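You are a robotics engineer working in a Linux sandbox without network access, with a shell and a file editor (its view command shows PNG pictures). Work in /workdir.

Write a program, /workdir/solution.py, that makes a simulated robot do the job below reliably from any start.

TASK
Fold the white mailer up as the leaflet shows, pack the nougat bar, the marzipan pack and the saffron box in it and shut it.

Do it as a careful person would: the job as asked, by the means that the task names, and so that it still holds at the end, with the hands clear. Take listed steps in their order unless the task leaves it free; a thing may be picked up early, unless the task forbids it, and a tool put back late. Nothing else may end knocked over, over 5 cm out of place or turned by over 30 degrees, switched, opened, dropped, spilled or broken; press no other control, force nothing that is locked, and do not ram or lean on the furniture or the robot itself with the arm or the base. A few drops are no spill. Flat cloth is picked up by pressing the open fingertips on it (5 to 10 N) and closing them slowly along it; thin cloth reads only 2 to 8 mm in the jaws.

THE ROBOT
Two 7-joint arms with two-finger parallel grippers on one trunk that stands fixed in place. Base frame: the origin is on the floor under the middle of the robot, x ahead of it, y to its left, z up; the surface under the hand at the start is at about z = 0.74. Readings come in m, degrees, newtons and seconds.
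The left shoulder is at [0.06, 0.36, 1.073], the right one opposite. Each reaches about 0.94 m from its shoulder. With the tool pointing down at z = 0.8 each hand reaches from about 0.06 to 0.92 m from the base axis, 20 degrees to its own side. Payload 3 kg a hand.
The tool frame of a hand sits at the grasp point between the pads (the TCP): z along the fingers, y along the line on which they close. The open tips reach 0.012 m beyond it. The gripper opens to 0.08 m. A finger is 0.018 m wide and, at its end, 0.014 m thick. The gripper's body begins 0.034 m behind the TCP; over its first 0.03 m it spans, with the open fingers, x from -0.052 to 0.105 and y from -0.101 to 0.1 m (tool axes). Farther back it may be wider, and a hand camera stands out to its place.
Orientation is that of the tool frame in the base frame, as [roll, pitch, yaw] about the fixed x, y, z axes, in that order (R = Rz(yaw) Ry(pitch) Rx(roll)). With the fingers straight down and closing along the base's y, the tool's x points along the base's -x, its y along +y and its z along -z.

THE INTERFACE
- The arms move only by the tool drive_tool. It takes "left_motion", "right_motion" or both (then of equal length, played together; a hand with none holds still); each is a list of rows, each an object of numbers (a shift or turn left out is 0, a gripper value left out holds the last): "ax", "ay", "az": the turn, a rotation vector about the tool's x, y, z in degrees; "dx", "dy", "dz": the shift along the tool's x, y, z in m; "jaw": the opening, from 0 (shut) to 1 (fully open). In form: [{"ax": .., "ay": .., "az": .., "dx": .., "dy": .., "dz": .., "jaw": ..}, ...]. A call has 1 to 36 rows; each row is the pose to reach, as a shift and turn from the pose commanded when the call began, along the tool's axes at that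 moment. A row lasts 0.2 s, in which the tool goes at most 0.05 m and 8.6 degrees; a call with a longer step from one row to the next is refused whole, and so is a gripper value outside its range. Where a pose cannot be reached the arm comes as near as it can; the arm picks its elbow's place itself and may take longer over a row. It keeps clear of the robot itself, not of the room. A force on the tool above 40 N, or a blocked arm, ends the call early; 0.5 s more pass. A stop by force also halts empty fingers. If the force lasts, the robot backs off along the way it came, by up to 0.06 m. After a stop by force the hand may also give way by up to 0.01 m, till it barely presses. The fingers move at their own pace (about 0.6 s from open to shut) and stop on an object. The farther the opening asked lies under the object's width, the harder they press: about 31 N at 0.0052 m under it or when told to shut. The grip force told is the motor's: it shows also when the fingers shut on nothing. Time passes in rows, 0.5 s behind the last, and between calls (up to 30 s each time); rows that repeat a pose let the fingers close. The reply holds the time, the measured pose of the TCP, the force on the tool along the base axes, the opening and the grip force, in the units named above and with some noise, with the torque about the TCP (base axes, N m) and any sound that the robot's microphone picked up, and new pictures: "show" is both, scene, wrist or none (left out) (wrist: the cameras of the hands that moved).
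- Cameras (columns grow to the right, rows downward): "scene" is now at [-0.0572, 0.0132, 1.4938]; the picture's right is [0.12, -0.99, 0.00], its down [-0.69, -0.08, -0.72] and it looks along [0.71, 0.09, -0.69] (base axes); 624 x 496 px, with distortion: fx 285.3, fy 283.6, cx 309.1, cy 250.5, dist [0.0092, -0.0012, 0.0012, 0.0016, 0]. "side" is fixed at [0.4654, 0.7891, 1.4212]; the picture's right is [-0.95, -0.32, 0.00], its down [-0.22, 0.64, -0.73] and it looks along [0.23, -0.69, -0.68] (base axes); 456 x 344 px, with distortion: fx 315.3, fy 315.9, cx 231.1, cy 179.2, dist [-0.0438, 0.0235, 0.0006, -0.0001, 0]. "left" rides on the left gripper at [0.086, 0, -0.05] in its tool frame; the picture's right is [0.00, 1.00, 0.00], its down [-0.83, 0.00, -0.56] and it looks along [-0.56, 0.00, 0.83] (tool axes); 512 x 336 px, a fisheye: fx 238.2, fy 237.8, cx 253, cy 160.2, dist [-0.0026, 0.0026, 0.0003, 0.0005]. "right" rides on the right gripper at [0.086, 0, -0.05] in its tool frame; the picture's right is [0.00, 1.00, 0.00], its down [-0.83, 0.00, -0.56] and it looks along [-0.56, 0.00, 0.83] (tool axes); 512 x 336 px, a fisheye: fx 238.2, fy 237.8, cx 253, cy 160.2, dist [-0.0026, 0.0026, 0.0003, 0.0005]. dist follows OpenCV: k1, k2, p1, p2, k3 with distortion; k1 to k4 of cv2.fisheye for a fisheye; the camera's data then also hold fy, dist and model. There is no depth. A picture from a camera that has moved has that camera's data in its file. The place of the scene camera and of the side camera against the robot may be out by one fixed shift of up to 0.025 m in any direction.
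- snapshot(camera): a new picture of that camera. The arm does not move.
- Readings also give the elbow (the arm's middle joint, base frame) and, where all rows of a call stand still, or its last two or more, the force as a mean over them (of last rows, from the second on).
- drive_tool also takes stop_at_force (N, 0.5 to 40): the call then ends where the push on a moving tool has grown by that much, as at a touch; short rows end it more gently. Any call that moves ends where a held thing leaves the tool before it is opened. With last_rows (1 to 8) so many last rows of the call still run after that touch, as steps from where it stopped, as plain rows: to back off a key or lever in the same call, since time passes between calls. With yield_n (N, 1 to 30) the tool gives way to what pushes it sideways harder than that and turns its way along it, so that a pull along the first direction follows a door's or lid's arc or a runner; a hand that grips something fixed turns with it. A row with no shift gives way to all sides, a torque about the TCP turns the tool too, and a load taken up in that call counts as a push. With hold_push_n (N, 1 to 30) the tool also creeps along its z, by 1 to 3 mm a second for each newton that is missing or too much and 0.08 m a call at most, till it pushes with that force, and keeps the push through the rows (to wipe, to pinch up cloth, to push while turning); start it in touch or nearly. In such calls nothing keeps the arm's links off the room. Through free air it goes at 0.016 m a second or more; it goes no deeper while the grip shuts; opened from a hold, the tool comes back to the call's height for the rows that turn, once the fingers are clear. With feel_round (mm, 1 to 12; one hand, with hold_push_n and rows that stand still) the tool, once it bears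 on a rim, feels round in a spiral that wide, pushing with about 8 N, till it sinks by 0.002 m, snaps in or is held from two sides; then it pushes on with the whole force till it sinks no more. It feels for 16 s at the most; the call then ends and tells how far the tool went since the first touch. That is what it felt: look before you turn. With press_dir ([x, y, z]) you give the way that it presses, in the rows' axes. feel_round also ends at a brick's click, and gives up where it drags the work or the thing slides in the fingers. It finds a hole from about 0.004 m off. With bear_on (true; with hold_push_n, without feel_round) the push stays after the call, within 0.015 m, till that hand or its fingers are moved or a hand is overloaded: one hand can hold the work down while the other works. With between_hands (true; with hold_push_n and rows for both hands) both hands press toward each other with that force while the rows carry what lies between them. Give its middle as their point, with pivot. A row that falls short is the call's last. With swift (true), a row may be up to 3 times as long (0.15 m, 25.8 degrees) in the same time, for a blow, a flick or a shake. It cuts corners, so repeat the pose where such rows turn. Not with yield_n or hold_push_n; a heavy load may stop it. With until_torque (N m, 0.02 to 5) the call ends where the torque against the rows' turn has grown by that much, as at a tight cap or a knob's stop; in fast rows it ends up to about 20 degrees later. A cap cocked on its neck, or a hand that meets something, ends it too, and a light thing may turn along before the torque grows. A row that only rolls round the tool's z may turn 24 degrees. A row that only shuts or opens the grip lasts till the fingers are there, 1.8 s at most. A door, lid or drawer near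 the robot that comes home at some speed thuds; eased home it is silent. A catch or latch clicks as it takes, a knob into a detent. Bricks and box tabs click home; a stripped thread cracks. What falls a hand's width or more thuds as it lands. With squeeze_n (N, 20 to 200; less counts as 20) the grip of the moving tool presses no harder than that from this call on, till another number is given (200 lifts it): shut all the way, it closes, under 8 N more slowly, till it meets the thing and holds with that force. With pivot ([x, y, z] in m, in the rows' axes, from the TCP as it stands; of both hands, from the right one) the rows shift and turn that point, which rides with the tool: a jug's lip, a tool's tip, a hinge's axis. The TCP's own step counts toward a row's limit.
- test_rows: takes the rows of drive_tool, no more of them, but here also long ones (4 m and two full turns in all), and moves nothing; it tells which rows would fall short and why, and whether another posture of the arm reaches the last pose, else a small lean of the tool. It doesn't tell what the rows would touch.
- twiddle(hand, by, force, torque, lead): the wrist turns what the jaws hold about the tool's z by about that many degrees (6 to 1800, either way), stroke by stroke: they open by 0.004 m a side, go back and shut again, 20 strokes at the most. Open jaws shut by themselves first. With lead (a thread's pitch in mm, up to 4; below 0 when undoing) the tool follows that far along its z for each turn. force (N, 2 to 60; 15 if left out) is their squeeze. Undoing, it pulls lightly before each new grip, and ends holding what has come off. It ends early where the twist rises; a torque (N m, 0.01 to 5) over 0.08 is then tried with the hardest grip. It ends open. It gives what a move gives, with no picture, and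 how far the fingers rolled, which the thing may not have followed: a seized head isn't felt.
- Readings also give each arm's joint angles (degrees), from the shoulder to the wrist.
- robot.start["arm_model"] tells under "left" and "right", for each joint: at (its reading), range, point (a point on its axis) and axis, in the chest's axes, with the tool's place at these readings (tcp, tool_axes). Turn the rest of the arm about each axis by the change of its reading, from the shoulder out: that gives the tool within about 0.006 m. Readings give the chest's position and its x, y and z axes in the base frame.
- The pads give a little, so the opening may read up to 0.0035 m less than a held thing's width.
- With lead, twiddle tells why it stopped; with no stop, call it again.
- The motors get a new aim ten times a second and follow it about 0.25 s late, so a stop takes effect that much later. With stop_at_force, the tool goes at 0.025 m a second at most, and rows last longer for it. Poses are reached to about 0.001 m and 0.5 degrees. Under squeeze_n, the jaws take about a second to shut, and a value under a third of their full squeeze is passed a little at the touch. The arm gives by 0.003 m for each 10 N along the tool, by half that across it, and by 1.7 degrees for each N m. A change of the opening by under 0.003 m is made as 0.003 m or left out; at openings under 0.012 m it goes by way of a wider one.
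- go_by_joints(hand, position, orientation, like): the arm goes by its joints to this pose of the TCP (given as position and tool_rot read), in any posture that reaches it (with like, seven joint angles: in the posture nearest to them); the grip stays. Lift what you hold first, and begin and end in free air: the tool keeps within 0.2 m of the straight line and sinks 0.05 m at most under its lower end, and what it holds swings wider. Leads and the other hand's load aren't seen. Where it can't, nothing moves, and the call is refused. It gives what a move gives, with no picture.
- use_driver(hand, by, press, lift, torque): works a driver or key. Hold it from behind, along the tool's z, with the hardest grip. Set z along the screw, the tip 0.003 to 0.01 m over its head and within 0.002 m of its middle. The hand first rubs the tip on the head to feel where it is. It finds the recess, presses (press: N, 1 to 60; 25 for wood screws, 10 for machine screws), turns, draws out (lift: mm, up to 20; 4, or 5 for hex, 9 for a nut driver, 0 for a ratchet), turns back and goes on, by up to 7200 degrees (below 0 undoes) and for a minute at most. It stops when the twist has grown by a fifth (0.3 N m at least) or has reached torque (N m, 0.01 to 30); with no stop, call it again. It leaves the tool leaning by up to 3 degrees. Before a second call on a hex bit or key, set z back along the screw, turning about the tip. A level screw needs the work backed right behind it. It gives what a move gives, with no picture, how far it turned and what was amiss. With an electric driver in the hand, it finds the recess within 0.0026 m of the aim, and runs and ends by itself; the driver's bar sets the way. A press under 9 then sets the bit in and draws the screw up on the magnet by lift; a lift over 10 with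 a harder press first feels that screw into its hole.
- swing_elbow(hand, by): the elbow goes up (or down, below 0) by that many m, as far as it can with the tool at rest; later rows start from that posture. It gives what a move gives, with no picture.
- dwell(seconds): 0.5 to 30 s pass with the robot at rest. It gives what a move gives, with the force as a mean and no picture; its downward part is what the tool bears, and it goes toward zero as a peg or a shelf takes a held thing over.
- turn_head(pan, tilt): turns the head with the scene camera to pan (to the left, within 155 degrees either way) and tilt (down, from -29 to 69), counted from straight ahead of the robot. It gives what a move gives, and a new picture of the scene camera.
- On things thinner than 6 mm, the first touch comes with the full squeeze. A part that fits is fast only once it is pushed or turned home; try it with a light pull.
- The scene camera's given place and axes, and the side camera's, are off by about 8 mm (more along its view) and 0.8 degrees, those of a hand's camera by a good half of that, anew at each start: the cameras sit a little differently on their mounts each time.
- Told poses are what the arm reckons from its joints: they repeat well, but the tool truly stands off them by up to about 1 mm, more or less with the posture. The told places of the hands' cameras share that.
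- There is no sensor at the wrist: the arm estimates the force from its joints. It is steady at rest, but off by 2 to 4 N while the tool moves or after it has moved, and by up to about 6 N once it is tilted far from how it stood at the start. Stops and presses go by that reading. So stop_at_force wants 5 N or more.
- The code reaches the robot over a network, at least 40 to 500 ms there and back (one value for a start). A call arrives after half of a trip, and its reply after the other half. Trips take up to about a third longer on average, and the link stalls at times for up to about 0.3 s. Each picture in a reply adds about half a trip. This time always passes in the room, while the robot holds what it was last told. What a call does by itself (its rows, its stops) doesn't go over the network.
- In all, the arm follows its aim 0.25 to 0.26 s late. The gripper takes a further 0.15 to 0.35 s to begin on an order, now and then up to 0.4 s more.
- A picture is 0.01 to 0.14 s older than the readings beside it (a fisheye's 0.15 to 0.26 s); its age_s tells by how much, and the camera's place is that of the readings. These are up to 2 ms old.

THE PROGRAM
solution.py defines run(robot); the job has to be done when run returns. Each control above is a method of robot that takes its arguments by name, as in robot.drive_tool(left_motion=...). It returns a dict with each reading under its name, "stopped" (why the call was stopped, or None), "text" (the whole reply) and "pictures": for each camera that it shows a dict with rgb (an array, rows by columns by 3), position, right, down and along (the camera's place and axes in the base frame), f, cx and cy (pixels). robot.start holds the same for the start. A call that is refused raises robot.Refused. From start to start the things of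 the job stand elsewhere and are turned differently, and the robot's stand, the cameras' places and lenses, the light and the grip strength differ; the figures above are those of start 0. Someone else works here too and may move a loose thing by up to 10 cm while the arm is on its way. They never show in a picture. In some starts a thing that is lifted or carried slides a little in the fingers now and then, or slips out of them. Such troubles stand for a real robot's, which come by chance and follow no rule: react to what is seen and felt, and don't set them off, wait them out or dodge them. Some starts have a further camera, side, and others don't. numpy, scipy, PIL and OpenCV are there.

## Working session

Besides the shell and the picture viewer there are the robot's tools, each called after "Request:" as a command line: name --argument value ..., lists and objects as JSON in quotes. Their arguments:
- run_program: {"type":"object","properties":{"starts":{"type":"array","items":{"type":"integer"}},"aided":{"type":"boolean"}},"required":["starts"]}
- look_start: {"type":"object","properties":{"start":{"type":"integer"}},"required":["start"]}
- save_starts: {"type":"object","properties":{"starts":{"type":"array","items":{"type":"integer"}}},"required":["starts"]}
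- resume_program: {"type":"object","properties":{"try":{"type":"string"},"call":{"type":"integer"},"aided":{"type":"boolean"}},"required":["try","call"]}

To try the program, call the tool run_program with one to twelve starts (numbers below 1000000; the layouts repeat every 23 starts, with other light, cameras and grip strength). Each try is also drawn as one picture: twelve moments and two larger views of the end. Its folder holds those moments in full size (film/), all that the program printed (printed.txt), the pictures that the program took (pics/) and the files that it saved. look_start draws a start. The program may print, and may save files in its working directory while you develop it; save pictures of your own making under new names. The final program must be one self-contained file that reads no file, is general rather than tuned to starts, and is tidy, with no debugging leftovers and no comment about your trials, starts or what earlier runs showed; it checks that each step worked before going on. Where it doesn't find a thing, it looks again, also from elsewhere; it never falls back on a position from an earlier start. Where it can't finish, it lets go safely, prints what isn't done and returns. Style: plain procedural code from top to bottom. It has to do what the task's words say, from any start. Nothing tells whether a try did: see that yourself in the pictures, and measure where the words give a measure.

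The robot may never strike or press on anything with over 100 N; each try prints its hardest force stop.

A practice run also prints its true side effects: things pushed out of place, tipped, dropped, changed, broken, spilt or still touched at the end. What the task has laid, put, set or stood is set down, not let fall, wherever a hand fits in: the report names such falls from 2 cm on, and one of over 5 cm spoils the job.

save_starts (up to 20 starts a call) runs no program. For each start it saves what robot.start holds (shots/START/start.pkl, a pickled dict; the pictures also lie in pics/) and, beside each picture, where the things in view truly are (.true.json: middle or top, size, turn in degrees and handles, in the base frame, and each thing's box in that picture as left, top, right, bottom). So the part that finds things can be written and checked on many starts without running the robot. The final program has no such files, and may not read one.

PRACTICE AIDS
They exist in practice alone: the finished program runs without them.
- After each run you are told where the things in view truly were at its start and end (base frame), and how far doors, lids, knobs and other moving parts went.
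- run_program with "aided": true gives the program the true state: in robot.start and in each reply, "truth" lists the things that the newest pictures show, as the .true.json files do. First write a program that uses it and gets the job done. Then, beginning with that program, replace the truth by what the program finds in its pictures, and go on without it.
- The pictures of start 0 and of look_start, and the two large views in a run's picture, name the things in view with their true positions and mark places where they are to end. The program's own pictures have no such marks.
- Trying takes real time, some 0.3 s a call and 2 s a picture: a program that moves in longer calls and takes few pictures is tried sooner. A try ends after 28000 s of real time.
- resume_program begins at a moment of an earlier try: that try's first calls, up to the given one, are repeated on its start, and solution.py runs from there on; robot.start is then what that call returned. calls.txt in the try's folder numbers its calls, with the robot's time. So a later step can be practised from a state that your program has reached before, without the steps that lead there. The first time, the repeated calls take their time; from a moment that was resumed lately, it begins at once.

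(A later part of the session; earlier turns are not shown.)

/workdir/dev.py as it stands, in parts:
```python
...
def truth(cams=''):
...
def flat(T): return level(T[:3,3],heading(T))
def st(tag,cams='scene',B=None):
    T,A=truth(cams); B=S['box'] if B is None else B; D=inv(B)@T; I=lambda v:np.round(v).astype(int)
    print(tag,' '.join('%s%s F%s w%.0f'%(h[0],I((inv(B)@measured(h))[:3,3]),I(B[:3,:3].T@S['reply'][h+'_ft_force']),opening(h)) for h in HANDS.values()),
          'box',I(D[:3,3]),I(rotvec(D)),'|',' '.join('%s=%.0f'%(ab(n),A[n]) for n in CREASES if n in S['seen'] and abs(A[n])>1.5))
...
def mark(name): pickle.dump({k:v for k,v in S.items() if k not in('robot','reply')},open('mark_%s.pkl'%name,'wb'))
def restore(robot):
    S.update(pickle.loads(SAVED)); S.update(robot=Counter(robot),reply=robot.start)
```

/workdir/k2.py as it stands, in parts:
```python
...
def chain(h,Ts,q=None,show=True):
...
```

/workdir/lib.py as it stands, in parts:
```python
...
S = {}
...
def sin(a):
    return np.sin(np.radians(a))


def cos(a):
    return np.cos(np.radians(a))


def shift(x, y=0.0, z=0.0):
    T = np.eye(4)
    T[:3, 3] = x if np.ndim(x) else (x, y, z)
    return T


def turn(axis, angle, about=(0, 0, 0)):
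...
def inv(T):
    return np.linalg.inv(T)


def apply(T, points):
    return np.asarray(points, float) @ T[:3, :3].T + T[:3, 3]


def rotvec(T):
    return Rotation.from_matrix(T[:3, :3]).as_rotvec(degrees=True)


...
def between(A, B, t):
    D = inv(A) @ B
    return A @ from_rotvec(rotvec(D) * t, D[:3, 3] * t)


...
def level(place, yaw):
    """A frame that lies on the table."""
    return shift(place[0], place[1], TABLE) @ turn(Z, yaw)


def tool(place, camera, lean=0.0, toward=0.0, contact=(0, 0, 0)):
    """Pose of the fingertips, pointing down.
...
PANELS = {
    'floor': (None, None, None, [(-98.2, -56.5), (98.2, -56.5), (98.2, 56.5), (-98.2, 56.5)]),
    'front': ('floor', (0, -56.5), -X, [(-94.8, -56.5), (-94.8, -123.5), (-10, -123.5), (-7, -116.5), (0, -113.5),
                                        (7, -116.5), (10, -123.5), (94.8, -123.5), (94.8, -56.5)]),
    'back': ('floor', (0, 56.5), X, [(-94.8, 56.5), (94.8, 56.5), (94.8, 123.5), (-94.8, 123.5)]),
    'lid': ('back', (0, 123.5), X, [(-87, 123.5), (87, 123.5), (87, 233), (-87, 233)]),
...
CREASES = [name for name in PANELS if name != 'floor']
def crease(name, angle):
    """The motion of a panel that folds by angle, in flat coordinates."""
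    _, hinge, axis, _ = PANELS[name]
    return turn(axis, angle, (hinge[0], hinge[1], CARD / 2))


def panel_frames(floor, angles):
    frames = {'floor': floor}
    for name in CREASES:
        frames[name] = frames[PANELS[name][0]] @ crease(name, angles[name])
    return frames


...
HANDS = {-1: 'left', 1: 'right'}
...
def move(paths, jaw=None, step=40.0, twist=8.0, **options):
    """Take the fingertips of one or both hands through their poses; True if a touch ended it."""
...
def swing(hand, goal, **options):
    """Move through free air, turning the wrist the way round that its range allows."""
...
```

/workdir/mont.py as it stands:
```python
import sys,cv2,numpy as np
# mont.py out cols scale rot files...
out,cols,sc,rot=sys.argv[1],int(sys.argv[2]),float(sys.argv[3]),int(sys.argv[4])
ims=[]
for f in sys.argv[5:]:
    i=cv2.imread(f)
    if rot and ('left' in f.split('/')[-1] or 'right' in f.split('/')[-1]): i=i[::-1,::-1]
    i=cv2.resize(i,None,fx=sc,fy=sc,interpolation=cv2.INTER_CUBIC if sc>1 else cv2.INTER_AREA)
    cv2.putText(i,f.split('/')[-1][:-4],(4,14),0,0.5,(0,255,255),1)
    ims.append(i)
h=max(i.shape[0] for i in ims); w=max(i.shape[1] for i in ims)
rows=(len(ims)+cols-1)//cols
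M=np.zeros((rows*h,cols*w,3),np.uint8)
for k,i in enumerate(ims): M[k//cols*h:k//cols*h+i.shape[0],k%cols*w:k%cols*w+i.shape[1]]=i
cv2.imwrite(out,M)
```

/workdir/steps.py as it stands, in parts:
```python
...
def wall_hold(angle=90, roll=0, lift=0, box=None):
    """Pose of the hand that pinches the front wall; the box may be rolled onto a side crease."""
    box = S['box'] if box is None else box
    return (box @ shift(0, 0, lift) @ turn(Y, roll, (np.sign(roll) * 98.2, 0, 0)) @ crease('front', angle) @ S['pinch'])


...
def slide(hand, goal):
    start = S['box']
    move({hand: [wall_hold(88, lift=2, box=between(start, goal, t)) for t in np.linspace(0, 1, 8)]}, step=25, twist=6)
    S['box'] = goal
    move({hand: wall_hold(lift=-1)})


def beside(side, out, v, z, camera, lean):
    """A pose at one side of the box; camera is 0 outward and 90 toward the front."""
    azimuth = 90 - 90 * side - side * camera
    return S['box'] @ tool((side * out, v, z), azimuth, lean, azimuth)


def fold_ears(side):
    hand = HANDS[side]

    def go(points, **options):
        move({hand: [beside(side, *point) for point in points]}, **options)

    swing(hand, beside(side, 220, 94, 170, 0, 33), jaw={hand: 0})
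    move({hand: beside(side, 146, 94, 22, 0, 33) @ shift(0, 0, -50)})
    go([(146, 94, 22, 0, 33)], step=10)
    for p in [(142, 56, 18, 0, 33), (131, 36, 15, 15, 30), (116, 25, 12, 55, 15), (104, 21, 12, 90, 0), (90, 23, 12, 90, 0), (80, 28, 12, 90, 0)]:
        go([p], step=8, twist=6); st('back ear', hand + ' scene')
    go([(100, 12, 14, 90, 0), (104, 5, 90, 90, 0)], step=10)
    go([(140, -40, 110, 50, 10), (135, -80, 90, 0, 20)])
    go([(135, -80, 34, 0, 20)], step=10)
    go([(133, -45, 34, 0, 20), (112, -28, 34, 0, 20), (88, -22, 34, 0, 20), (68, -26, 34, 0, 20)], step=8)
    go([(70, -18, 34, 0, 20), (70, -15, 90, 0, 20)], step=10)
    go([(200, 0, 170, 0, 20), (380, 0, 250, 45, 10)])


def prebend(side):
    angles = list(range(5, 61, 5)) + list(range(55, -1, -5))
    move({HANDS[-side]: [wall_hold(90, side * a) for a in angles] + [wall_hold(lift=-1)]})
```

Request:
run_program --starts '[2]' --aided true

```text
start 2: the program crashed; ended at 112 s after 72 calls; force stops 1, the hardest at 42 N; side effects: parcel front is still touched; picture: runs/048_start2/film.png
truly, at the start (base frame, m): white mailer middle [0.589, 0.194, 0.741], turned -89.0 degrees; nougat bar middle [0.673, -0.262, 0.754], turned -85.0 degrees; white mailer inside top [0.593, 0.194, 0.743], turned -89.0 degrees; marzipan pack middle [0.588, -0.269, 0.755], turned -85.0 degrees; saffron box middle [0.503, -0.277, 0.754], turned -85.0 degrees; goods tray middle [0.588, -0.269, 0.746], turned -85.0 degrees; white mailer front wall middle [0.5, 0.192, 0.741], turned to 0.0 degrees (shut 90.0, open 0.0); white mailer right outer wall middle [0.592, 0.062, 0.741], turned to -0.0 degrees (shut 90.0, open 0.0); white mailer right front ear middle [0.503, 0.072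, 0.741], turned to -0.0 degrees (shut 90.0, open 0.0); white mailer back wall middle [0.68, 0.196, 0.741], turned to -0.0 degrees (shut 90.0, open 0.0); white mailer right wall top middle [0.593, 0.026, 0.741], turned to 0.0 degrees (shut 90.0, open 0.0); white mailer right back ear middle [0.681, 0.076, 0.741], turned to 0.0 degrees (shut 90.0, open 0.0); white mailer left outer wall middle [0.587, 0.326, 0.741], turned to -0.0 degrees (shut 90.0, open 0.0); white mailer left front ear middle [0.498, 0.313, 0.741], turned to -0.0 degrees (shut 90.0, open 0.0); white mailer right inner wall middle [0.594, -0.011, 0.741], turned to 0.0 degrees (shut 90.0, open 0.0); white mailer left back ear middle [0.676, 0.316, 0.741], turned to 0.0 degrees (shut 90.0, open 0.0)
truly, at the end (base frame, m): white mailer middle [0.584, 0.085, 0.742], turned -21.0 degrees; nougat bar middle [0.673, -0.262, 0.754], turned -85.0 degrees; white mailer inside top [0.586, 0.089, 0.743], turned -21.0 degrees; marzipan pack middle [0.588, -0.269, 0.755], turned -85.0 degrees; saffron box middle [0.503, -0.277, 0.754], turned -85.0 degrees; white mailer left outer wall middle [0.461, 0.131, 0.742], turned to 0.1 degrees (shut 90.0, open 0.0); white mailer left back ear middle [0.498, 0.192, 0.772], turned to 21.0 degrees (shut 90.0, open 0.0); white mailer left wall top middle [0.426, 0.144, 0.742], turned to -0.0 degrees (shut 90.0, open 0.0); white mailer right front ear middle [0.677, -0.011, 0.774], turned to -0.8 degrees (shut 90.0, open 0.0); white mailer front wall middle [0.564, 0.032, 0.775], turned to 89.5 degrees (shut 90.0, open 0.0); white mailer left inner wall middle [0.392, 0.157, 0.742], turned to -0.0 degrees (shut 90.0, open 0.0); white mailer left front ear middle [0.453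, 0.076, 0.774], turned to 4.8 degrees (shut 90.0, open 0.0); white mailer right outer wall middle [0.708, 0.039, 0.742], turned to 0.0 degrees (shut 90.0, open 0.0); white mailer right wall top middle [0.742, 0.026, 0.742], turned to 1.0 degrees (shut 90.0, open 0.0); white mailer left lid wing middle [0.533, 0.266, 0.806], turned to 0.9 degrees (shut 90.0, open 0.0); white mailer right back ear middle [0.724, 0.114, 0.767], turned to 0.6 degrees (shut 90.0, open 0.0)
truly, parts that move: white mailer front wall turns from 90 (shut) to 0 (open) degrees: 0 at the start, 0 to 142.2 on the way, 89.5 at the end; white mailer right outer wall turns from 90 (shut) to 0 (open) degrees: -0 at the start, -0 to 2.5 on the way, 0 at the end; white mailer right front ear turns from 90 (shut) to 0 (open) degrees: -0 at the start, -11.1 to -0 on the way, -0.8 at the end; white mailer back wall turns from 90 (shut) to 0 (open) degrees: -0 at the start, -0 to 128.2 on the way, 52.6 at the end; white mailer right wall top turns from 90 (shut) to 0 (open) degrees: 0 at the start, 0 to 2.2 on the way, 1 at the end; white mailer right back ear turns from 90 (shut) to 0 (open) degrees: 0 at the start, 0 to 1.4 on the way, 0.6 at the end; white mailer left outer wall turns from 90 (shut) to 0 (open) degrees: -0 at the start, -0 to 0.2 on the way, 0.1 at the end; white mailer left front ear turns from 90 (shut) to 0 (open) degrees: -0 at the start, -11.1 to 4.8 on the way, 4.8 at the end
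pressed l[ 40 160 101] F[-1  0  0] w0 r[ 40 -46  90] F[ 0 -2  0] w34 box [ 3 10  6] [-6  0  0] | FW=78 BW=6
taken l[ 37 150 100] F[-1  1  0] w0 r[ 68 -60  43] F[-1 -1  0] w3 box [-1  1  1] [0 0 0] | FW=85 BW=6
24.0
back l[-197  222  138] F[1 2 0] w0 r[ 68 -57  43] F[ 0 -2  5] w3 box [0 0 0] [0 0 0] | FW=90 BW=53
back ear l[-143   58   19] F[-5  4  3] w0 r[ 72 -58  43] F[ 5 -2  3] w3 box [6 0 0] [ 0  0 -2] | FW=90 lBE=20
back ear l[-132   35   16] F[-5  0  3] w0 r[ 71 -58  42] F[5 0 2] w3 box [7 3 0] [ 0  0 -3] | FW=90 lBE=46
Traceback (most recent call last):
  File "solution.py", line 401, in run
    fold_ears(-1); st('ears','left scene'); move({'left':S['box']@tool((-60,300,260),90)}); mark('ears')
    ~~~~~~~~~^^^^
  File "solution.py", line 383, in fold_ears
    go([p], step=8, twist=6); st('back ear', hand + ' scene')
    ~~^^^^^^^^^^^^^^^^^^^^^^
  File "solution.py", line 377, in go
    move({hand: [beside(side, *point) for point in points]}, **options)
    ~~~~^^^^^^^^^^^^^^^^^^^^^^^^^^^^^^^^^^^^^^^^^^^^^^^^^^^^^^^^^^^^^^^
  File "solution.py", line 164, in move
    raise Trouble(short[0] if short else reply['stopped'])
<run_path>.Trouble: stopped in row 7 (left hand): the force on the tool passed its limit at 42 N (the readings are from after the stop); the commanded pose is now the measured one
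```

```bash
cd /workdir && ls runs/048_start2 runs/048_start2/pics | tail -22 | tr '\n' ' '; python mont.py m.png 2 1.3 0 $(ls runs/048_start2/pics/*scene.png | tail -2) $(ls runs/048_start2/pics/*left.png | tail -2)
```

```text
045_scene.json 045_scene.png 046_right.json 046_right.png 047_scene.json 047_scene.png 055_right.json 055_right.png 056_scene.json 056_scene.png 075_left.json 075_left.png 076_scene.json 076_scene.png 082_left.json 082_left.png 083_scene.json 083_scene.png 085_left.json 085_left.png 086_scene.json 086_scene.png 
```

View /workdir/m.png

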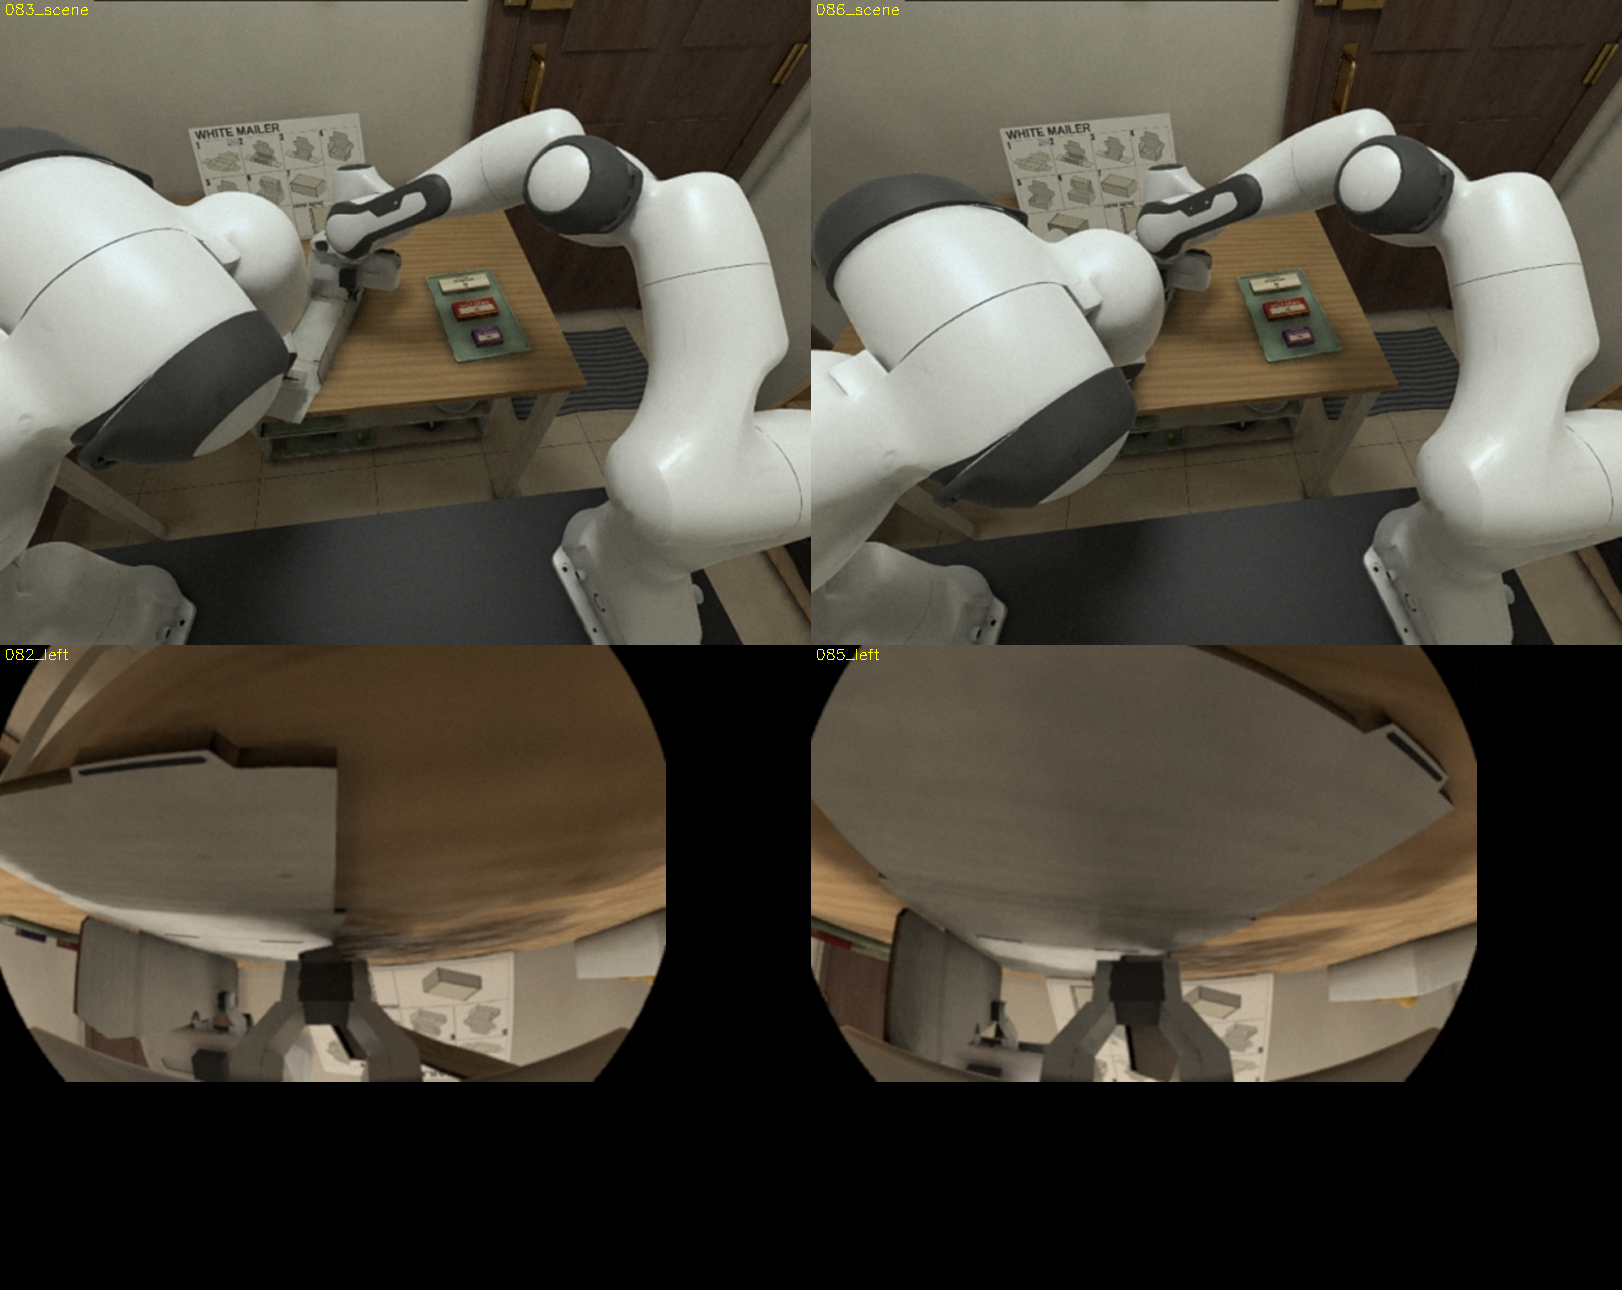

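```bash
cd /workdir && cat > col.py <<'E'
import numpy as np,cv2
exec(open('lib.py').read()); exec(open('steps.py').read())
np.set_printoptions(precision=1,suppress=True,linewidth=200)
PTS={}
for n,(_,_,_,o) in PANELS.items():
    o=np.array(o,np.float32); g=np.mgrid[o[:,0].min():o[:,0].max():4,o[:,1].min():o[:,1].max():4].reshape(2,-1).T
    g=[p for p in g if cv2.pointPolygonTest(o,tuple(map(float,p)),False)>0]
    for a,b in zip(o,np.roll(o,-1,0)): g+=list(np.linspace(a,b,int(np.linalg.norm(a-b)/2)+2))
    PTS[n]=np.c_[np.array(g),np.full(len(g),1.5)]
def parts(w):
    P={'body':[(-31,31,-101,101,-112,-46)],'block':[(-52,-31,-35,35,-102,-60)],'cam':[(31,105,-22,22,-85,-46)],'wrist':[(-44,44,-44,44,-260,-112)],'tip':[],'finger':[]}
    for s in(-1,1):
        for k,(x,a,b,z0,z1) in(('tip',(9,0,14,-18,0)),('finger',(10,2,19,-30,-18)),('finger',(10.5,8,26,-46,-30))):
            y=sorted((s*(w/2+a),s*(w/2+b))); P[k].append((-x,x,y[0],y[1],z0,z1))
    return P
def dist(p,b):
    b=np.array(b).reshape(3,2); q=np.abs(p-b.mean(1))-(b[:,1]-b[:,0])/2
    return (np.linalg.norm(np.maximum(q,0),axis=1)+np.minimum(q.max(1),0)).min()
def angs(**k):
    A={n:0. for n in CREASES}
    for n in CREASES:
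        a={'front':'FW','back':'BW','lid':'L','flap':'TF'}[n] if isinstance(n,str) else 'lr'[n[1]>0]+''.join(w[0] for w in n[0].split()).upper()
        A[n]=k.get(a,0.)
    return A
def gap(T,w,A,names=None,which=None,floor=np.eye(4)):
    F=panel_frames(floor,A); out=[]
    for n in names or PANELS:
        p=apply(inv(T)@F[n],PTS[n])
        for k,bs in parts(w).items():
            if which is None or k in which: out.append((round(min(dist(p,b) for b in bs)-1.5,1),k,n))
    return sorted(out,key=lambda t:t[0])
def low(T,w):
    return min((round(apply(T,[(x,y,z) for x in b[:2] for y in b[2:4] for z in b[4:]])[:,2].min(),1),k) for k,bs in parts(w).items() for b in bs)
def fine(Ts,step=3):
    o=[Ts[0]]
    for a,b in zip(Ts,Ts[1:]):
        n=int(max(np.linalg.norm(a[:3,3]-b[:3,3])/step,np.linalg.norm(rotvec(inv(a)@b))/3))+1; o+=[between(a,b,(i+1)/n) for i in range(n)]
    return o
def pushed(Ts,w,A,name,sign=1):
    """angles that a panel takes as the hand passes through Ts"""
    A=dict(A); out=[]
    for a,b in zip(Ts,Ts[1:]):
        for T in fine([a,b]):
            A[name]-=3*sign
            while gap(T,w,A,[name])[0][0]<0 and abs(A[name])<200: A[name]+=sign
        out.append(A[name])
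    return np.array(out)
def show(Ts,w,As,skip=()):
    for T,A in zip(Ts,As): print(T[:3,3],low(T,w),[g for g in gap(T,w,A) if g[2] not in skip][:3])
E
cat > k.py <<'E'
exec(open('col.py').read())
S['box']=np.eye(4); E=('back ear',-1)
for p,b in(((142,56,18,0,33),53),((142,56,18,0,33),62),((142,52,22,0,33),63),((131,36,15,15,30),62),((121,29,13,42,20),62),((116,25,12,55,15),70)):
    T=beside(-1,*p); print(p,b,low(T,0),[g for g in gap(T,0,angs(FW=90,BW=b,L=-38)) if g[2]!=E][:2])
def K(o,v,z,lean,fwd=0): return turn(X,fwd,(-o,v,z))@tool((-o,v,z),270,lean,180)
path=[(175,108,34,20),(140,108,34,20),(140,75,30,20),(136,45,24,20),(122,28,18,15),(106,21,14,10),(92,23,14,5),(80,28,14,5)]
Ts=[K(*p) for p in path]
for b in(48,55,65,75,85):
    A=angs(FW=90,BW=b,L=-38); a=pushed(Ts,0,A,E); print(b,a)
    print('   ',[[g for g in gap(T,0,{**A,E:x}) if g[2]!=E or g[1] not in('tip','finger')][0] for T,x in zip(Ts[1:],a)])
E
python k.py
```

```text
(142, 56, 18, 0, 33) 53 (np.float64(-0.6), 'cam') [(np.float64(-1.6), 'body', ('wing', -1)), (np.float64(7.1), 'cam', ('inner', -1))]
(142, 56, 18, 0, 33) 62 (np.float64(-0.6), 'cam') [(np.float64(-1.0), 'body', ('wing', -1)), (np.float64(7.1), 'cam', ('inner', -1))]
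(142, 52, 22, 0, 33) 63 (np.float64(3.4), 'cam') [(np.float64(-2.5), 'body', ('wing', -1)), (np.float64(10.5), 'cam', ('inner', -1))]
(131, 36, 15, 15, 30) 62 (np.float64(2.3), 'cam') [(np.float64(-6.9), 'body', ('front ear', -1)), (np.float64(-0.7), 'cam', ('inner', -1))]
(121, 29, 13, 42, 20) 62 (np.float64(9.9), 'tip') [(np.float64(-18.8), 'body', 'front'), (np.float64(-15.2), 'body', ('front ear', -1))]
(116, 25, 12, 55, 15) 70 (np.float64(9.7), 'tip') [(np.float64(-11.9), 'body', 'front'), (np.float64(-2.1), 'cam', ('front ear', -1))]
48 [ -39.  -78. -114. -141. -162. -180. -198.]
    [(np.float64(4.8), 'finger', ('wing', -1)), (np.float64(23.5), 'tip', ('outer', -1)), (np.float64(11.0), 'cam', ('front ear', -1)), (np.float64(-1.2), 'cam', ('front ear', -1)), (np.float64(-8.7), 'cam', ('front ear', -1)), (np.float64(-10.0), 'cam', 'front'), (np.float64(-11.1), 'cam', 'front')]
55 [ -39.  -78. -114. -141. -162. -180. -198.]
    [(np.float64(0.6), 'finger', ('wing', -1)), (np.float64(20.9), 'body', ('wing', -1)), (np.float64(11.0), 'cam', ('front ear', -1)), (np.float64(-1.2), 'cam', ('front ear', -1)), (np.float64(-8.7), 'cam', ('front ear', -1)), (np.float64(-10.0), 'cam', 'front'), (np.float64(-11.1), 'cam', 'front')]
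65 [-25.  28.  61.  87. 130. 143. 149.]
    [(np.float64(-6.8), 'body', ('wing', -1)), (np.float64(5.6), 'block', ('wing', -1)), (np.float64(10.8), 'body', ('back ear', -1)), (np.float64(-1.2), 'cam', ('front ear', -1)), (np.float64(-8.7), 'cam', ('front ear', -1)), (np.float64(-10.0), 'cam', 'front'), (np.float64(-11.1), 'cam', 'front')]
75 [-34.  14.  55.  81. 141. 153. 162.]
    [(np.float64(-20.3), 'body', ('wing', -1)), (np.float64(-8.9), 'block', ('wing', -1)), (np.float64(2.3), 'block', ('wing', -1)), (np.float64(-1.2), 'cam', ('front ear', -1)), (np.float64(-8.7), 'cam', ('front ear', -1)), (np.float64(-10.0), 'cam', 'front'), (np.float64(-11.1), 'cam', 'front')]
85 [-39.  -3.  48.  79. 159. 169. 178.]
    [(np.float64(-32.2), 'body', ('wing', -1)), (np.float64(-17.8), 'body', ('wing', -1)), (np.float64(-9.5), 'block', ('wing', -1)), (np.float64(-4.6), 'block', ('wing', -1)), (np.float64(-8.7), 'cam', ('front ear', -1)), (np.float64(-10.0), 'cam', 'front'), (np.float64(-11.1), 'cam', 'front')]
```

```bash
cd /workdir && sed -i 's/^np.set_printoptions(precision=1,suppress=True,linewidth=200)/np.set_printoptions(precision=1,suppress=True,linewidth=200,legacy="1.25")/; s/            A\[name\]-=3\*sign/            A[name]=sign*max(sign*A[name]-3,sign*A0)/; s/    A=dict(A); out=\[\]/    A=dict(A); out=[]; A0=A[name]/' col.py && cat > k.py <<'E'
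exec(open('col.py').read())
S['box']=np.eye(4); E=('back ear',-1)
path=[(175,112,50,25,30),(143,104,25,25,30),(140,64,27,25,30),(132,40,29,30,28),(118,29,30,55,15),(104,26,29,90,0),(90,27,29,90,0),(78,33,29,90,0)]
Ts=[beside(-1,*p) for p in path]
print([low(T,0) for T in Ts])
for b in(46,53,62,70,80):
    A=angs(FW=90,BW=b,L=-38); a=pushed(Ts,0,A,E); print(b,a)
    print('   ',[[g for g in gap(T,0,{**A,E:x}) if g[2]!=E or g[1] not in('tip','finger')][0] for T,x in zip(Ts[1:],a)])
E
python k.py
```

```text
[(37.3, 'cam'), (12.3, 'cam'), (14.3, 'cam'), (20.3, 'cam'), (27.7, 'tip'), (29.0, 'tip'), (29.0, 'tip'), (29.0, 'tip')]
46 [ 18.  43.  62.  83. 104. 121. 137.]
    [(9.4, 'cam', ('inner', -1)), (5.8, 'body', ('front ear', -1)), (-6.3, 'body', ('front ear', -1)), (-3.0, 'body', 'front'), (1.2, 'body', ('back ear', -1)), (5.0, 'cam', 'front'), (5.0, 'cam', 'front')]
53 [ 10.  46.  61.  82. 110. 121. 137.]
    [(9.4, 'cam', ('inner', -1)), (5.8, 'body', ('front ear', -1)), (-6.3, 'body', ('front ear', -1)), (-3.0, 'body', 'front'), (2.9, 'body', ('back ear', -1)), (5.0, 'cam', 'front'), (5.0, 'cam', 'front')]
62 [  1.  42.  60.  86. 112. 126. 142.]
    [(4.8, 'body', ('wing', -1)), (5.8, 'body', ('front ear', -1)), (-6.3, 'body', ('front ear', -1)), (-3.0, 'body', 'front'), (4.1, 'body', ('back ear', -1)), (5.0, 'cam', 'front'), (5.0, 'cam', 'front')]
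70 [  0.  42.  58.  86. 115. 131. 145.]
    [(-1.8, 'block', ('wing', -1)), (5.8, 'body', ('front ear', -1)), (-6.3, 'body', ('front ear', -1)), (-3.0, 'body', 'front'), (3.6, 'body', ('back ear', -1)), (5.0, 'cam', 'front'), (5.0, 'cam', 'front')]
80 [  0.  37.  57.  90. 121. 139. 152.]
    [(-11.3, 'block', ('wing', -1)), (3.2, 'block', ('wing', -1)), (-6.3, 'body', ('front ear', -1)), (-3.0, 'body', 'front'), (5.0, 'cam', 'front'), (5.0, 'cam', 'front'), (3.2, 'block', ('wing', -1))]
```

```bash
cd /workdir && sed -i 's/^path=.*/path=[(175,112,50,25,30),(143,104,26,25,30),(140,66,30,25,27),(132,42,35,35,18),(118,30,33,60,8),(104,27,30,90,0),(90,28,30,90,0),(78,34,30,90,0)]/' k.py && python k.py && python - <<'E'
s=open('steps.py').read()
a=s.index("    swing(hand, beside(side, 220"); b=s.index("    go([(140, -40")
s=s[:a]+'''    swing(hand, beside(side, 220, 125, 150, 25, 30), jaw={hand: 0})
    go([(175, 112, 50, 25, 30)])
    go([(143, 104, 26, 25, 30)], step=10)
    for p in [(140,66,30,25,27),(132,42,35,35,18),(118,30,33,60,8),(104,27,30,90,0),(90,28,30,90,0),(78,34,30,90,0)]:
        go([p], step=8, twist=6); st('back ear', hand + ' scene')
    go([(100, 15, 30, 90, 0), (104, 0, 90, 90, 0)], step=10)
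'''+s[b:]
open('steps.py','w').write(s)
E
cat > t.py <<'E'
def run(robot):
    restore(robot)
    fold_ears(-1); st('ears','left scene'); move({'left':S['box']@tool((-60,300,260),90)}); mark('ears')
    prebend(-1); st('prebent','left scene right'); mark('prebent')
    slide('right',level((540,130),-90)); st('slid','right scene'); mark('slid')
E
./mk t.py 048 back
```

```text
[(37.3, 'cam'), (13.3, 'cam'), (23.3, 'cam'), (32.2, 'tip'), (31.7, 'tip'), (30.0, 'tip'), (30.0, 'tip'), (30.0, 'tip')]
46 [ 19.  47.  65.  84. 104. 121. 137.]
    [(10.4, 'cam', ('inner', -1)), (9.2, 'body', ('front ear', -1)), (2.5, 'body', ('front ear', -1)), (5.4, 'body', 'front'), (2.2, 'body', ('back ear', -1)), (6.0, 'cam', 'front'), (6.0, 'cam', 'front')]
53 [ 10.  47.  64.  85. 110. 121. 139.]
    [(10.4, 'cam', ('inner', -1)), (9.2, 'body', ('front ear', -1)), (2.5, 'body', ('front ear', -1)), (5.4, 'body', 'front'), (3.9, 'body', ('back ear', -1)), (6.0, 'cam', 'front'), (6.0, 'cam', 'front')]
62 [  1.  43.  63.  88. 113. 127. 143.]
    [(4.9, 'body', ('wing', -1)), (9.2, 'body', ('front ear', -1)), (2.5, 'body', ('front ear', -1)), (5.4, 'body', 'front'), (5.2, 'body', ('back ear', -1)), (6.0, 'cam', 'front'), (6.0, 'cam', 'front')]
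70 [  0.  44.  65.  94. 115. 131. 145.]
    [(-1.3, 'block', ('wing', -1)), (9.2, 'body', ('front ear', -1)), (2.5, 'body', ('front ear', -1)), (5.4, 'body', 'front'), (4.6, 'body', ('back ear', -1)), (6.0, 'cam', 'front'), (6.0, 'cam', 'front')]
80 [  0.  27.  60.  93. 122. 140. 152.]
    [(-11.2, 'block', ('wing', -1)), (1.9, 'block', ('wing', -1)), (2.5, 'body', ('front ear', -1)), (5.4, 'body', 'front'), (6.0, 'cam', 'front'), (6.0, 'cam', 'front'), (3.3, 'block', 'lid')]
048_start2 call 62
```

Request:
resume_program --try "048_start2" --call 62 --aided true

```text
start 2: the program crashed; ended at 110 s after 10 calls; force stops 0; side effects: parcel front is still touched; parcel left back ear is still touched; picture: runs/049_start2/film.png
truly, at the start (base frame, m): white mailer middle [0.589, 0.194, 0.741], turned -89.0 degrees; nougat bar middle [0.673, -0.262, 0.754], turned -85.0 degrees; white mailer inside top [0.593, 0.194, 0.743], turned -89.0 degrees; marzipan pack middle [0.588, -0.269, 0.755], turned -85.0 degrees; saffron box middle [0.503, -0.277, 0.754], turned -85.0 degrees; goods tray middle [0.588, -0.269, 0.746], turned -85.0 degrees; white mailer front wall middle [0.5, 0.192, 0.741], turned to 0.0 degrees (shut 90.0, open 0.0); white mailer right outer wall middle [0.592, 0.062, 0.741], turned to -0.0 degrees (shut 90.0, open 0.0); white mailer right front ear middle [0.503, 0.072, 0.741], turned to -0.0 degrees (shut 90.0, open 0.0); white mailer back wall middle [0.68, 0.196, 0.741], turned to -0.0 degrees (shut 90.0, open 0.0); white mailer right wall top middle [0.593, 0.026, 0.741], turned to 0.0 degrees (shut 90.0, open 0.0); white mailer right back ear middle [0.681, 0.076, 0.741], turned to 0.0 degrees (shut 90.0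, open 0.0); white mailer left outer wall middle [0.587, 0.326, 0.741], turned to -0.0 degrees (shut 90.0, open 0.0); white mailer left front ear middle [0.498, 0.313, 0.741], turned to -0.0 degrees (shut 90.0, open 0.0); white mailer right inner wall middle [0.594, -0.011, 0.741], turned to 0.0 degrees (shut 90.0, open 0.0); white mailer left back ear middle [0.676, 0.316, 0.741], turned to 0.0 degrees (shut 90.0, open 0.0)
truly, at the end (base frame, m): white mailer middle [0.58, 0.087, 0.741], turned -21.0 degrees; nougat bar middle [0.673, -0.262, 0.754], turned -85.0 degrees; white mailer inside top [0.581, 0.091, 0.743], turned -21.0 degrees; marzipan pack middle [0.588, -0.269, 0.755], turned -85.0 degrees; saffron box middle [0.503, -0.277, 0.754], turned -85.0 degrees; white mailer left back ear middle [0.49, 0.163, 0.775], turned to 49.4 degrees (shut 90.0, open 0.0); white mailer right front ear middle [0.672, -0.009, 0.774], turned to -0.8 degrees (shut 90.0, open 0.0); white mailer left outer wall middle [0.457, 0.134, 0.742], turned to 0.1 degrees (shut 90.0, open 0.0); white mailer left wall top middle [0.422, 0.147, 0.742], turned to -0.0 degrees (shut 90.0, open 0.0); white mailer front wall middle [0.56, 0.034, 0.775], turned to 90.3 degrees (shut 90.0, open 0.0); white mailer left inner wall middle [0.388, 0.159, 0.742], turned to -0.0 degrees (shut 90.0, open 0.0); white mailer left lid wing middle [0.509, 0.216, 0.85], turned to 0.9 degrees (shut 90.0, open 0.0); white mailer left front ear middle [0.448, 0.076, 0.774], turned to -1.0 degrees (shut 90.0, open 0.0); white mailer right outer wall middle [0.704, 0.04, 0.742], turned to 0.1 degrees (shut 90.0, open 0.0); white mailer right wall top middle [0.738, 0.027, 0.742], turned to 1.2 degrees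 (shut 90.0, open 0.0); white mailer right back ear middle [0.713, 0.099, 0.774], turned to 0.6 degrees (shut 90.0, open 0.0)
truly, parts that move: white mailer front wall turns from 90 (shut) to 0 (open) degrees: 0 at the start, 0 to 142.2 on the way, 90.3 at the end; white mailer right outer wall turns from 90 (shut) to 0 (open) degrees: -0 at the start, -0 to 2.5 on the way, 0.1 at the end; white mailer right front ear turns from 90 (shut) to 0 (open) degrees: -0 at the start, -11.1 to -0 on the way, -0.8 at the end; white mailer back wall turns from 90 (shut) to 0 (open) degrees: -0 at the start, -0 to 128.2 on the way, 52.7 at the end; white mailer right wall top turns from 90 (shut) to 0 (open) degrees: 0 at the start, 0 to 2.2 on the way, 1.2 at the end; white mailer right back ear turns from 90 (shut) to 0 (open) degrees: 0 at the start, 0 to 1.4 on the way, 0.6 at the end; white mailer left outer wall turns from 90 (shut) to 0 (open) degrees: -0 at the start, -0 to 0.2 on the way, 0.1 at the end; white mailer left front ear turns from 90 (shut) to 0 (open) degrees: -0 at the start, -11.1 to -0 on the way, -1 at the end
back ear l[-143   67   37] F[-9  4 22] w0 r[ 70 -58  43] F[ 3 -2  4] w3 box [ 1 -3  0] [0 0 1] | FW=91 lBE=14
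back ear l[-133   42   38] F[-4  0  4] w0 r[ 71 -58  43] F[ 4 -3  5] w3 box [ 4 -1  0] [ 0  0 -1] | FW=90 lBE=42
Traceback (most recent call last):
  File "solution.py", line 397, in run
    fold_ears(-1); st('ears','left scene'); move({'left':S['box']@tool((-60,300,260),90)}); mark('ears')
    ~~~~~~~~~^^^^
  File "solution.py", line 383, in fold_ears
    go([p], step=8, twist=6); st('back ear', hand + ' scene')
    ~~^^^^^^^^^^^^^^^^^^^^^^
  File "solution.py", line 377, in go
    move({hand: [beside(side, *point) for point in points]}, **options)
    ~~~~^^^^^^^^^^^^^^^^^^^^^^^^^^^^^^^^^^^^^^^^^^^^^^^^^^^^^^^^^^^^^^^
  File "solution.py", line 164, in move
    raise Trouble(short[0] if short else reply['stopped'])
<run_path>.Trouble: left hand out of reach, approached as far as the arm can: row 2 (row 2: joint 3, 5 at its end (1 is at the shoulder); short by 0.004 m and 4.0 degrees)
```

```bash
cd /workdir && python mont.py m.png 3 0.8 0 $(ls runs/049_start2/film/*.png | tail -3) $(ls runs/049_start2/pics/*scene.png | tail -2) && cat > k.py <<'E'
exec(open('col.py').read()); import k2
B=S['box']=level((579,87),-20)
wing = shift(-105, 193, 1.5) @ tool((0, 0, 0), -135, 90, 135)
H=lambda p,b,l:B@turn(X,p,(0,-56.5,1.5))@crease('back',b)@crease('lid',l)@wing
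path=[(220,125,150,25,30),(175,112,50,25,30),(143,104,26,25,30),(140,66,30,25,27),(132,42,35,35,18),(118,30,33,60,8),(104,27,30,90,0),(78,34,30,90,0)]
k2.chain('left',[B@tool((40,160,100),90,15,90),B@tool((-144,230,90),-135,30,135),H(22,18,3),H(0,135,-88),H(0,70,-43),H(0,70,-43)@shift(0,0,-130)]+[beside(-1,*p) for p in path])
E
python k.py
```

```text
left [   4   32    5  107   17   45 -113] err 0.0 reach 549 wrist [0.6 0.3 1.1] cam az 70
left [ -1  12  -1 144  69  30 -41] err 0.0 reach 343 wrist [0.4 0.4 1.1] cam az -155
left [ -4   9   2 148 108  51 -99] err 0.0 reach 305 wrist [0.4 0.4 1.1] cam az -164
left [   7   12    6  149  129   45 -112] err 0.0 reach 295 wrist [0.4 0.3 1. ] cam az -166
left [ -7  21   0 144 106  67 -95] err 0.0 reach 332 wrist [0.4 0.4 1. ] cam az -158
left [-21  11  -5 152  86  73 -91] err 0.0 reach 296 wrist [0.4 0.5 1. ] cam az -158
left [-47 -20  84 160 122  -2 -76] err 0.0 reach 185 wrist [0.3 0.2 1.1] cam az -175
left [-66 -64 115 153 128  32 -52] err 0.0 reach 261 wrist [0.3 0.2 0.9] cam az -175
left [-69 -70 118 146 128  34 -47] err 0.0 reach 300 wrist [0.3 0.2 0.9] cam az -175
left [-65 -70 117 146 119  35 -37] err 0.0 reach 305 wrist [0.3 0.1 0.9] cam az -175
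left [-64 -70 112 143 100  43 -13] err 0.0 reach 331 wrist [0.3 0.1 1. ] cam az -165
left [-69 -71 109 137  88  56  18] err 0.0 reach 376 wrist [0.4 0.1 1. ] cam az -140
left [-75 -72 107 132  88  65  46] err 0.0 reach 400 wrist [0.4 0.1 1. ] cam az -110
left [-80 -73 108 128  87  66  46] err 0.0 reach 425 wrist [0.4 0.1 1. ] cam az -110
```

View /workdir/m.png

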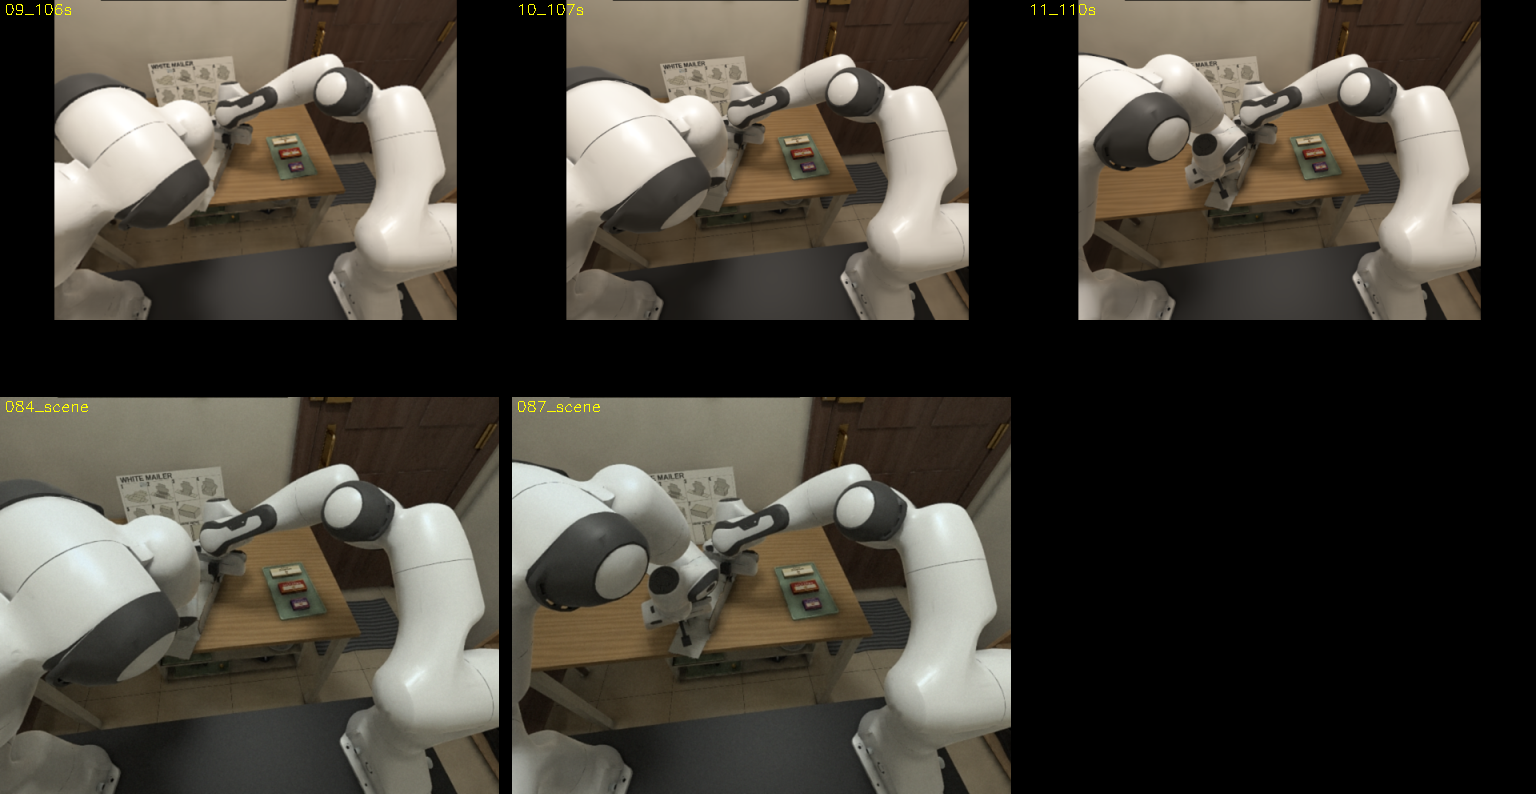

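```bash
cd /workdir && python - <<'E'
s=open('steps.py').read()
s=s.replace("[wall_hold(90, side * a) for a in angles] + [wall_hold(lift=-1)]","[wall_hold(90, side * a, box=S['box'] @ shift(-side * 120 * (a / 60) ** 2)) for a in angles]\n          + [wall_hold(lift=-2)]")
s=s.replace("    move({hand: wall_hold(lift=-1)})\n\n\ndef beside","    move({hand: wall_hold(lift=-2)})\n\n\ndef beside")
s+='''

def roll_in(side):
    hand, box = HANDS[side], S['box']
    outward = 90 - 90 * side

    def under(angle, lean=20, extra=0):
        return box @ tool((side * (98.2 + 138 * cos(angle) + extra), 0, 1.5 + 138 * sin(angle)), 270, lean, outward,
                          (0, side * 14, -18))

    def over(out, z, width=50, lean=15):
        return box @ tool((side * out, 0, z), 270, lean, outward, (0, side * (width / 2 + 7), 0))

    start = truth('scene')[1]['outer', side]
    swing(hand, shift(0, 0, 80) @ under(start, extra=20), jaw={hand: 0})
    move({hand: under(start, extra=20)}, step=10)
    move({hand: [under(a) for a in np.linspace(start, 55, 6)] + [under(a, 15) for a in np.linspace(60, 90, 6)]}, step=10)
    st('90', hand + ' scene')
    move({hand: over(107, 118)}, jaw={hand: 50})
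    move({hand: [over(95 + 50 * cos(a), 71 + 50 * sin(a)) for a in range(105, 181, 15)]}, step=10)
    st('180', hand + ' scene')
    move({hand: over(56, 50, lean=8)}, step=8)
    st('down', hand + ' scene')
'''
open('steps.py','w').write(s)
d=open('dev.py').read()
d=d.replace("def st(tag,cams='scene',B=None):","def jt(): print('   ',*[np.round(S['reply'][h+'_joint angles']).astype(int) for h in HANDS.values()])\ndef st(tag,cams='scene',B=None):")
open('dev.py','w').write(d)
E
cat > t.py <<'E'
def run(robot):
    restore(robot); jt()
    slide('right',level((540,130),-90)); st('slid','right scene'); mark('slid')
    fold_ears(-1); st('ears','left scene'); jt(); move({'left':S['box']@tool((-380,0,250),225)}); mark('ears')
    prebend(-1); st('prebent','left scene right'); mark('prebent')
    roll_in(-1); jt(); mark('rolled')
E
./mk t.py 048 back
```

```text
048_start2 call 62
```

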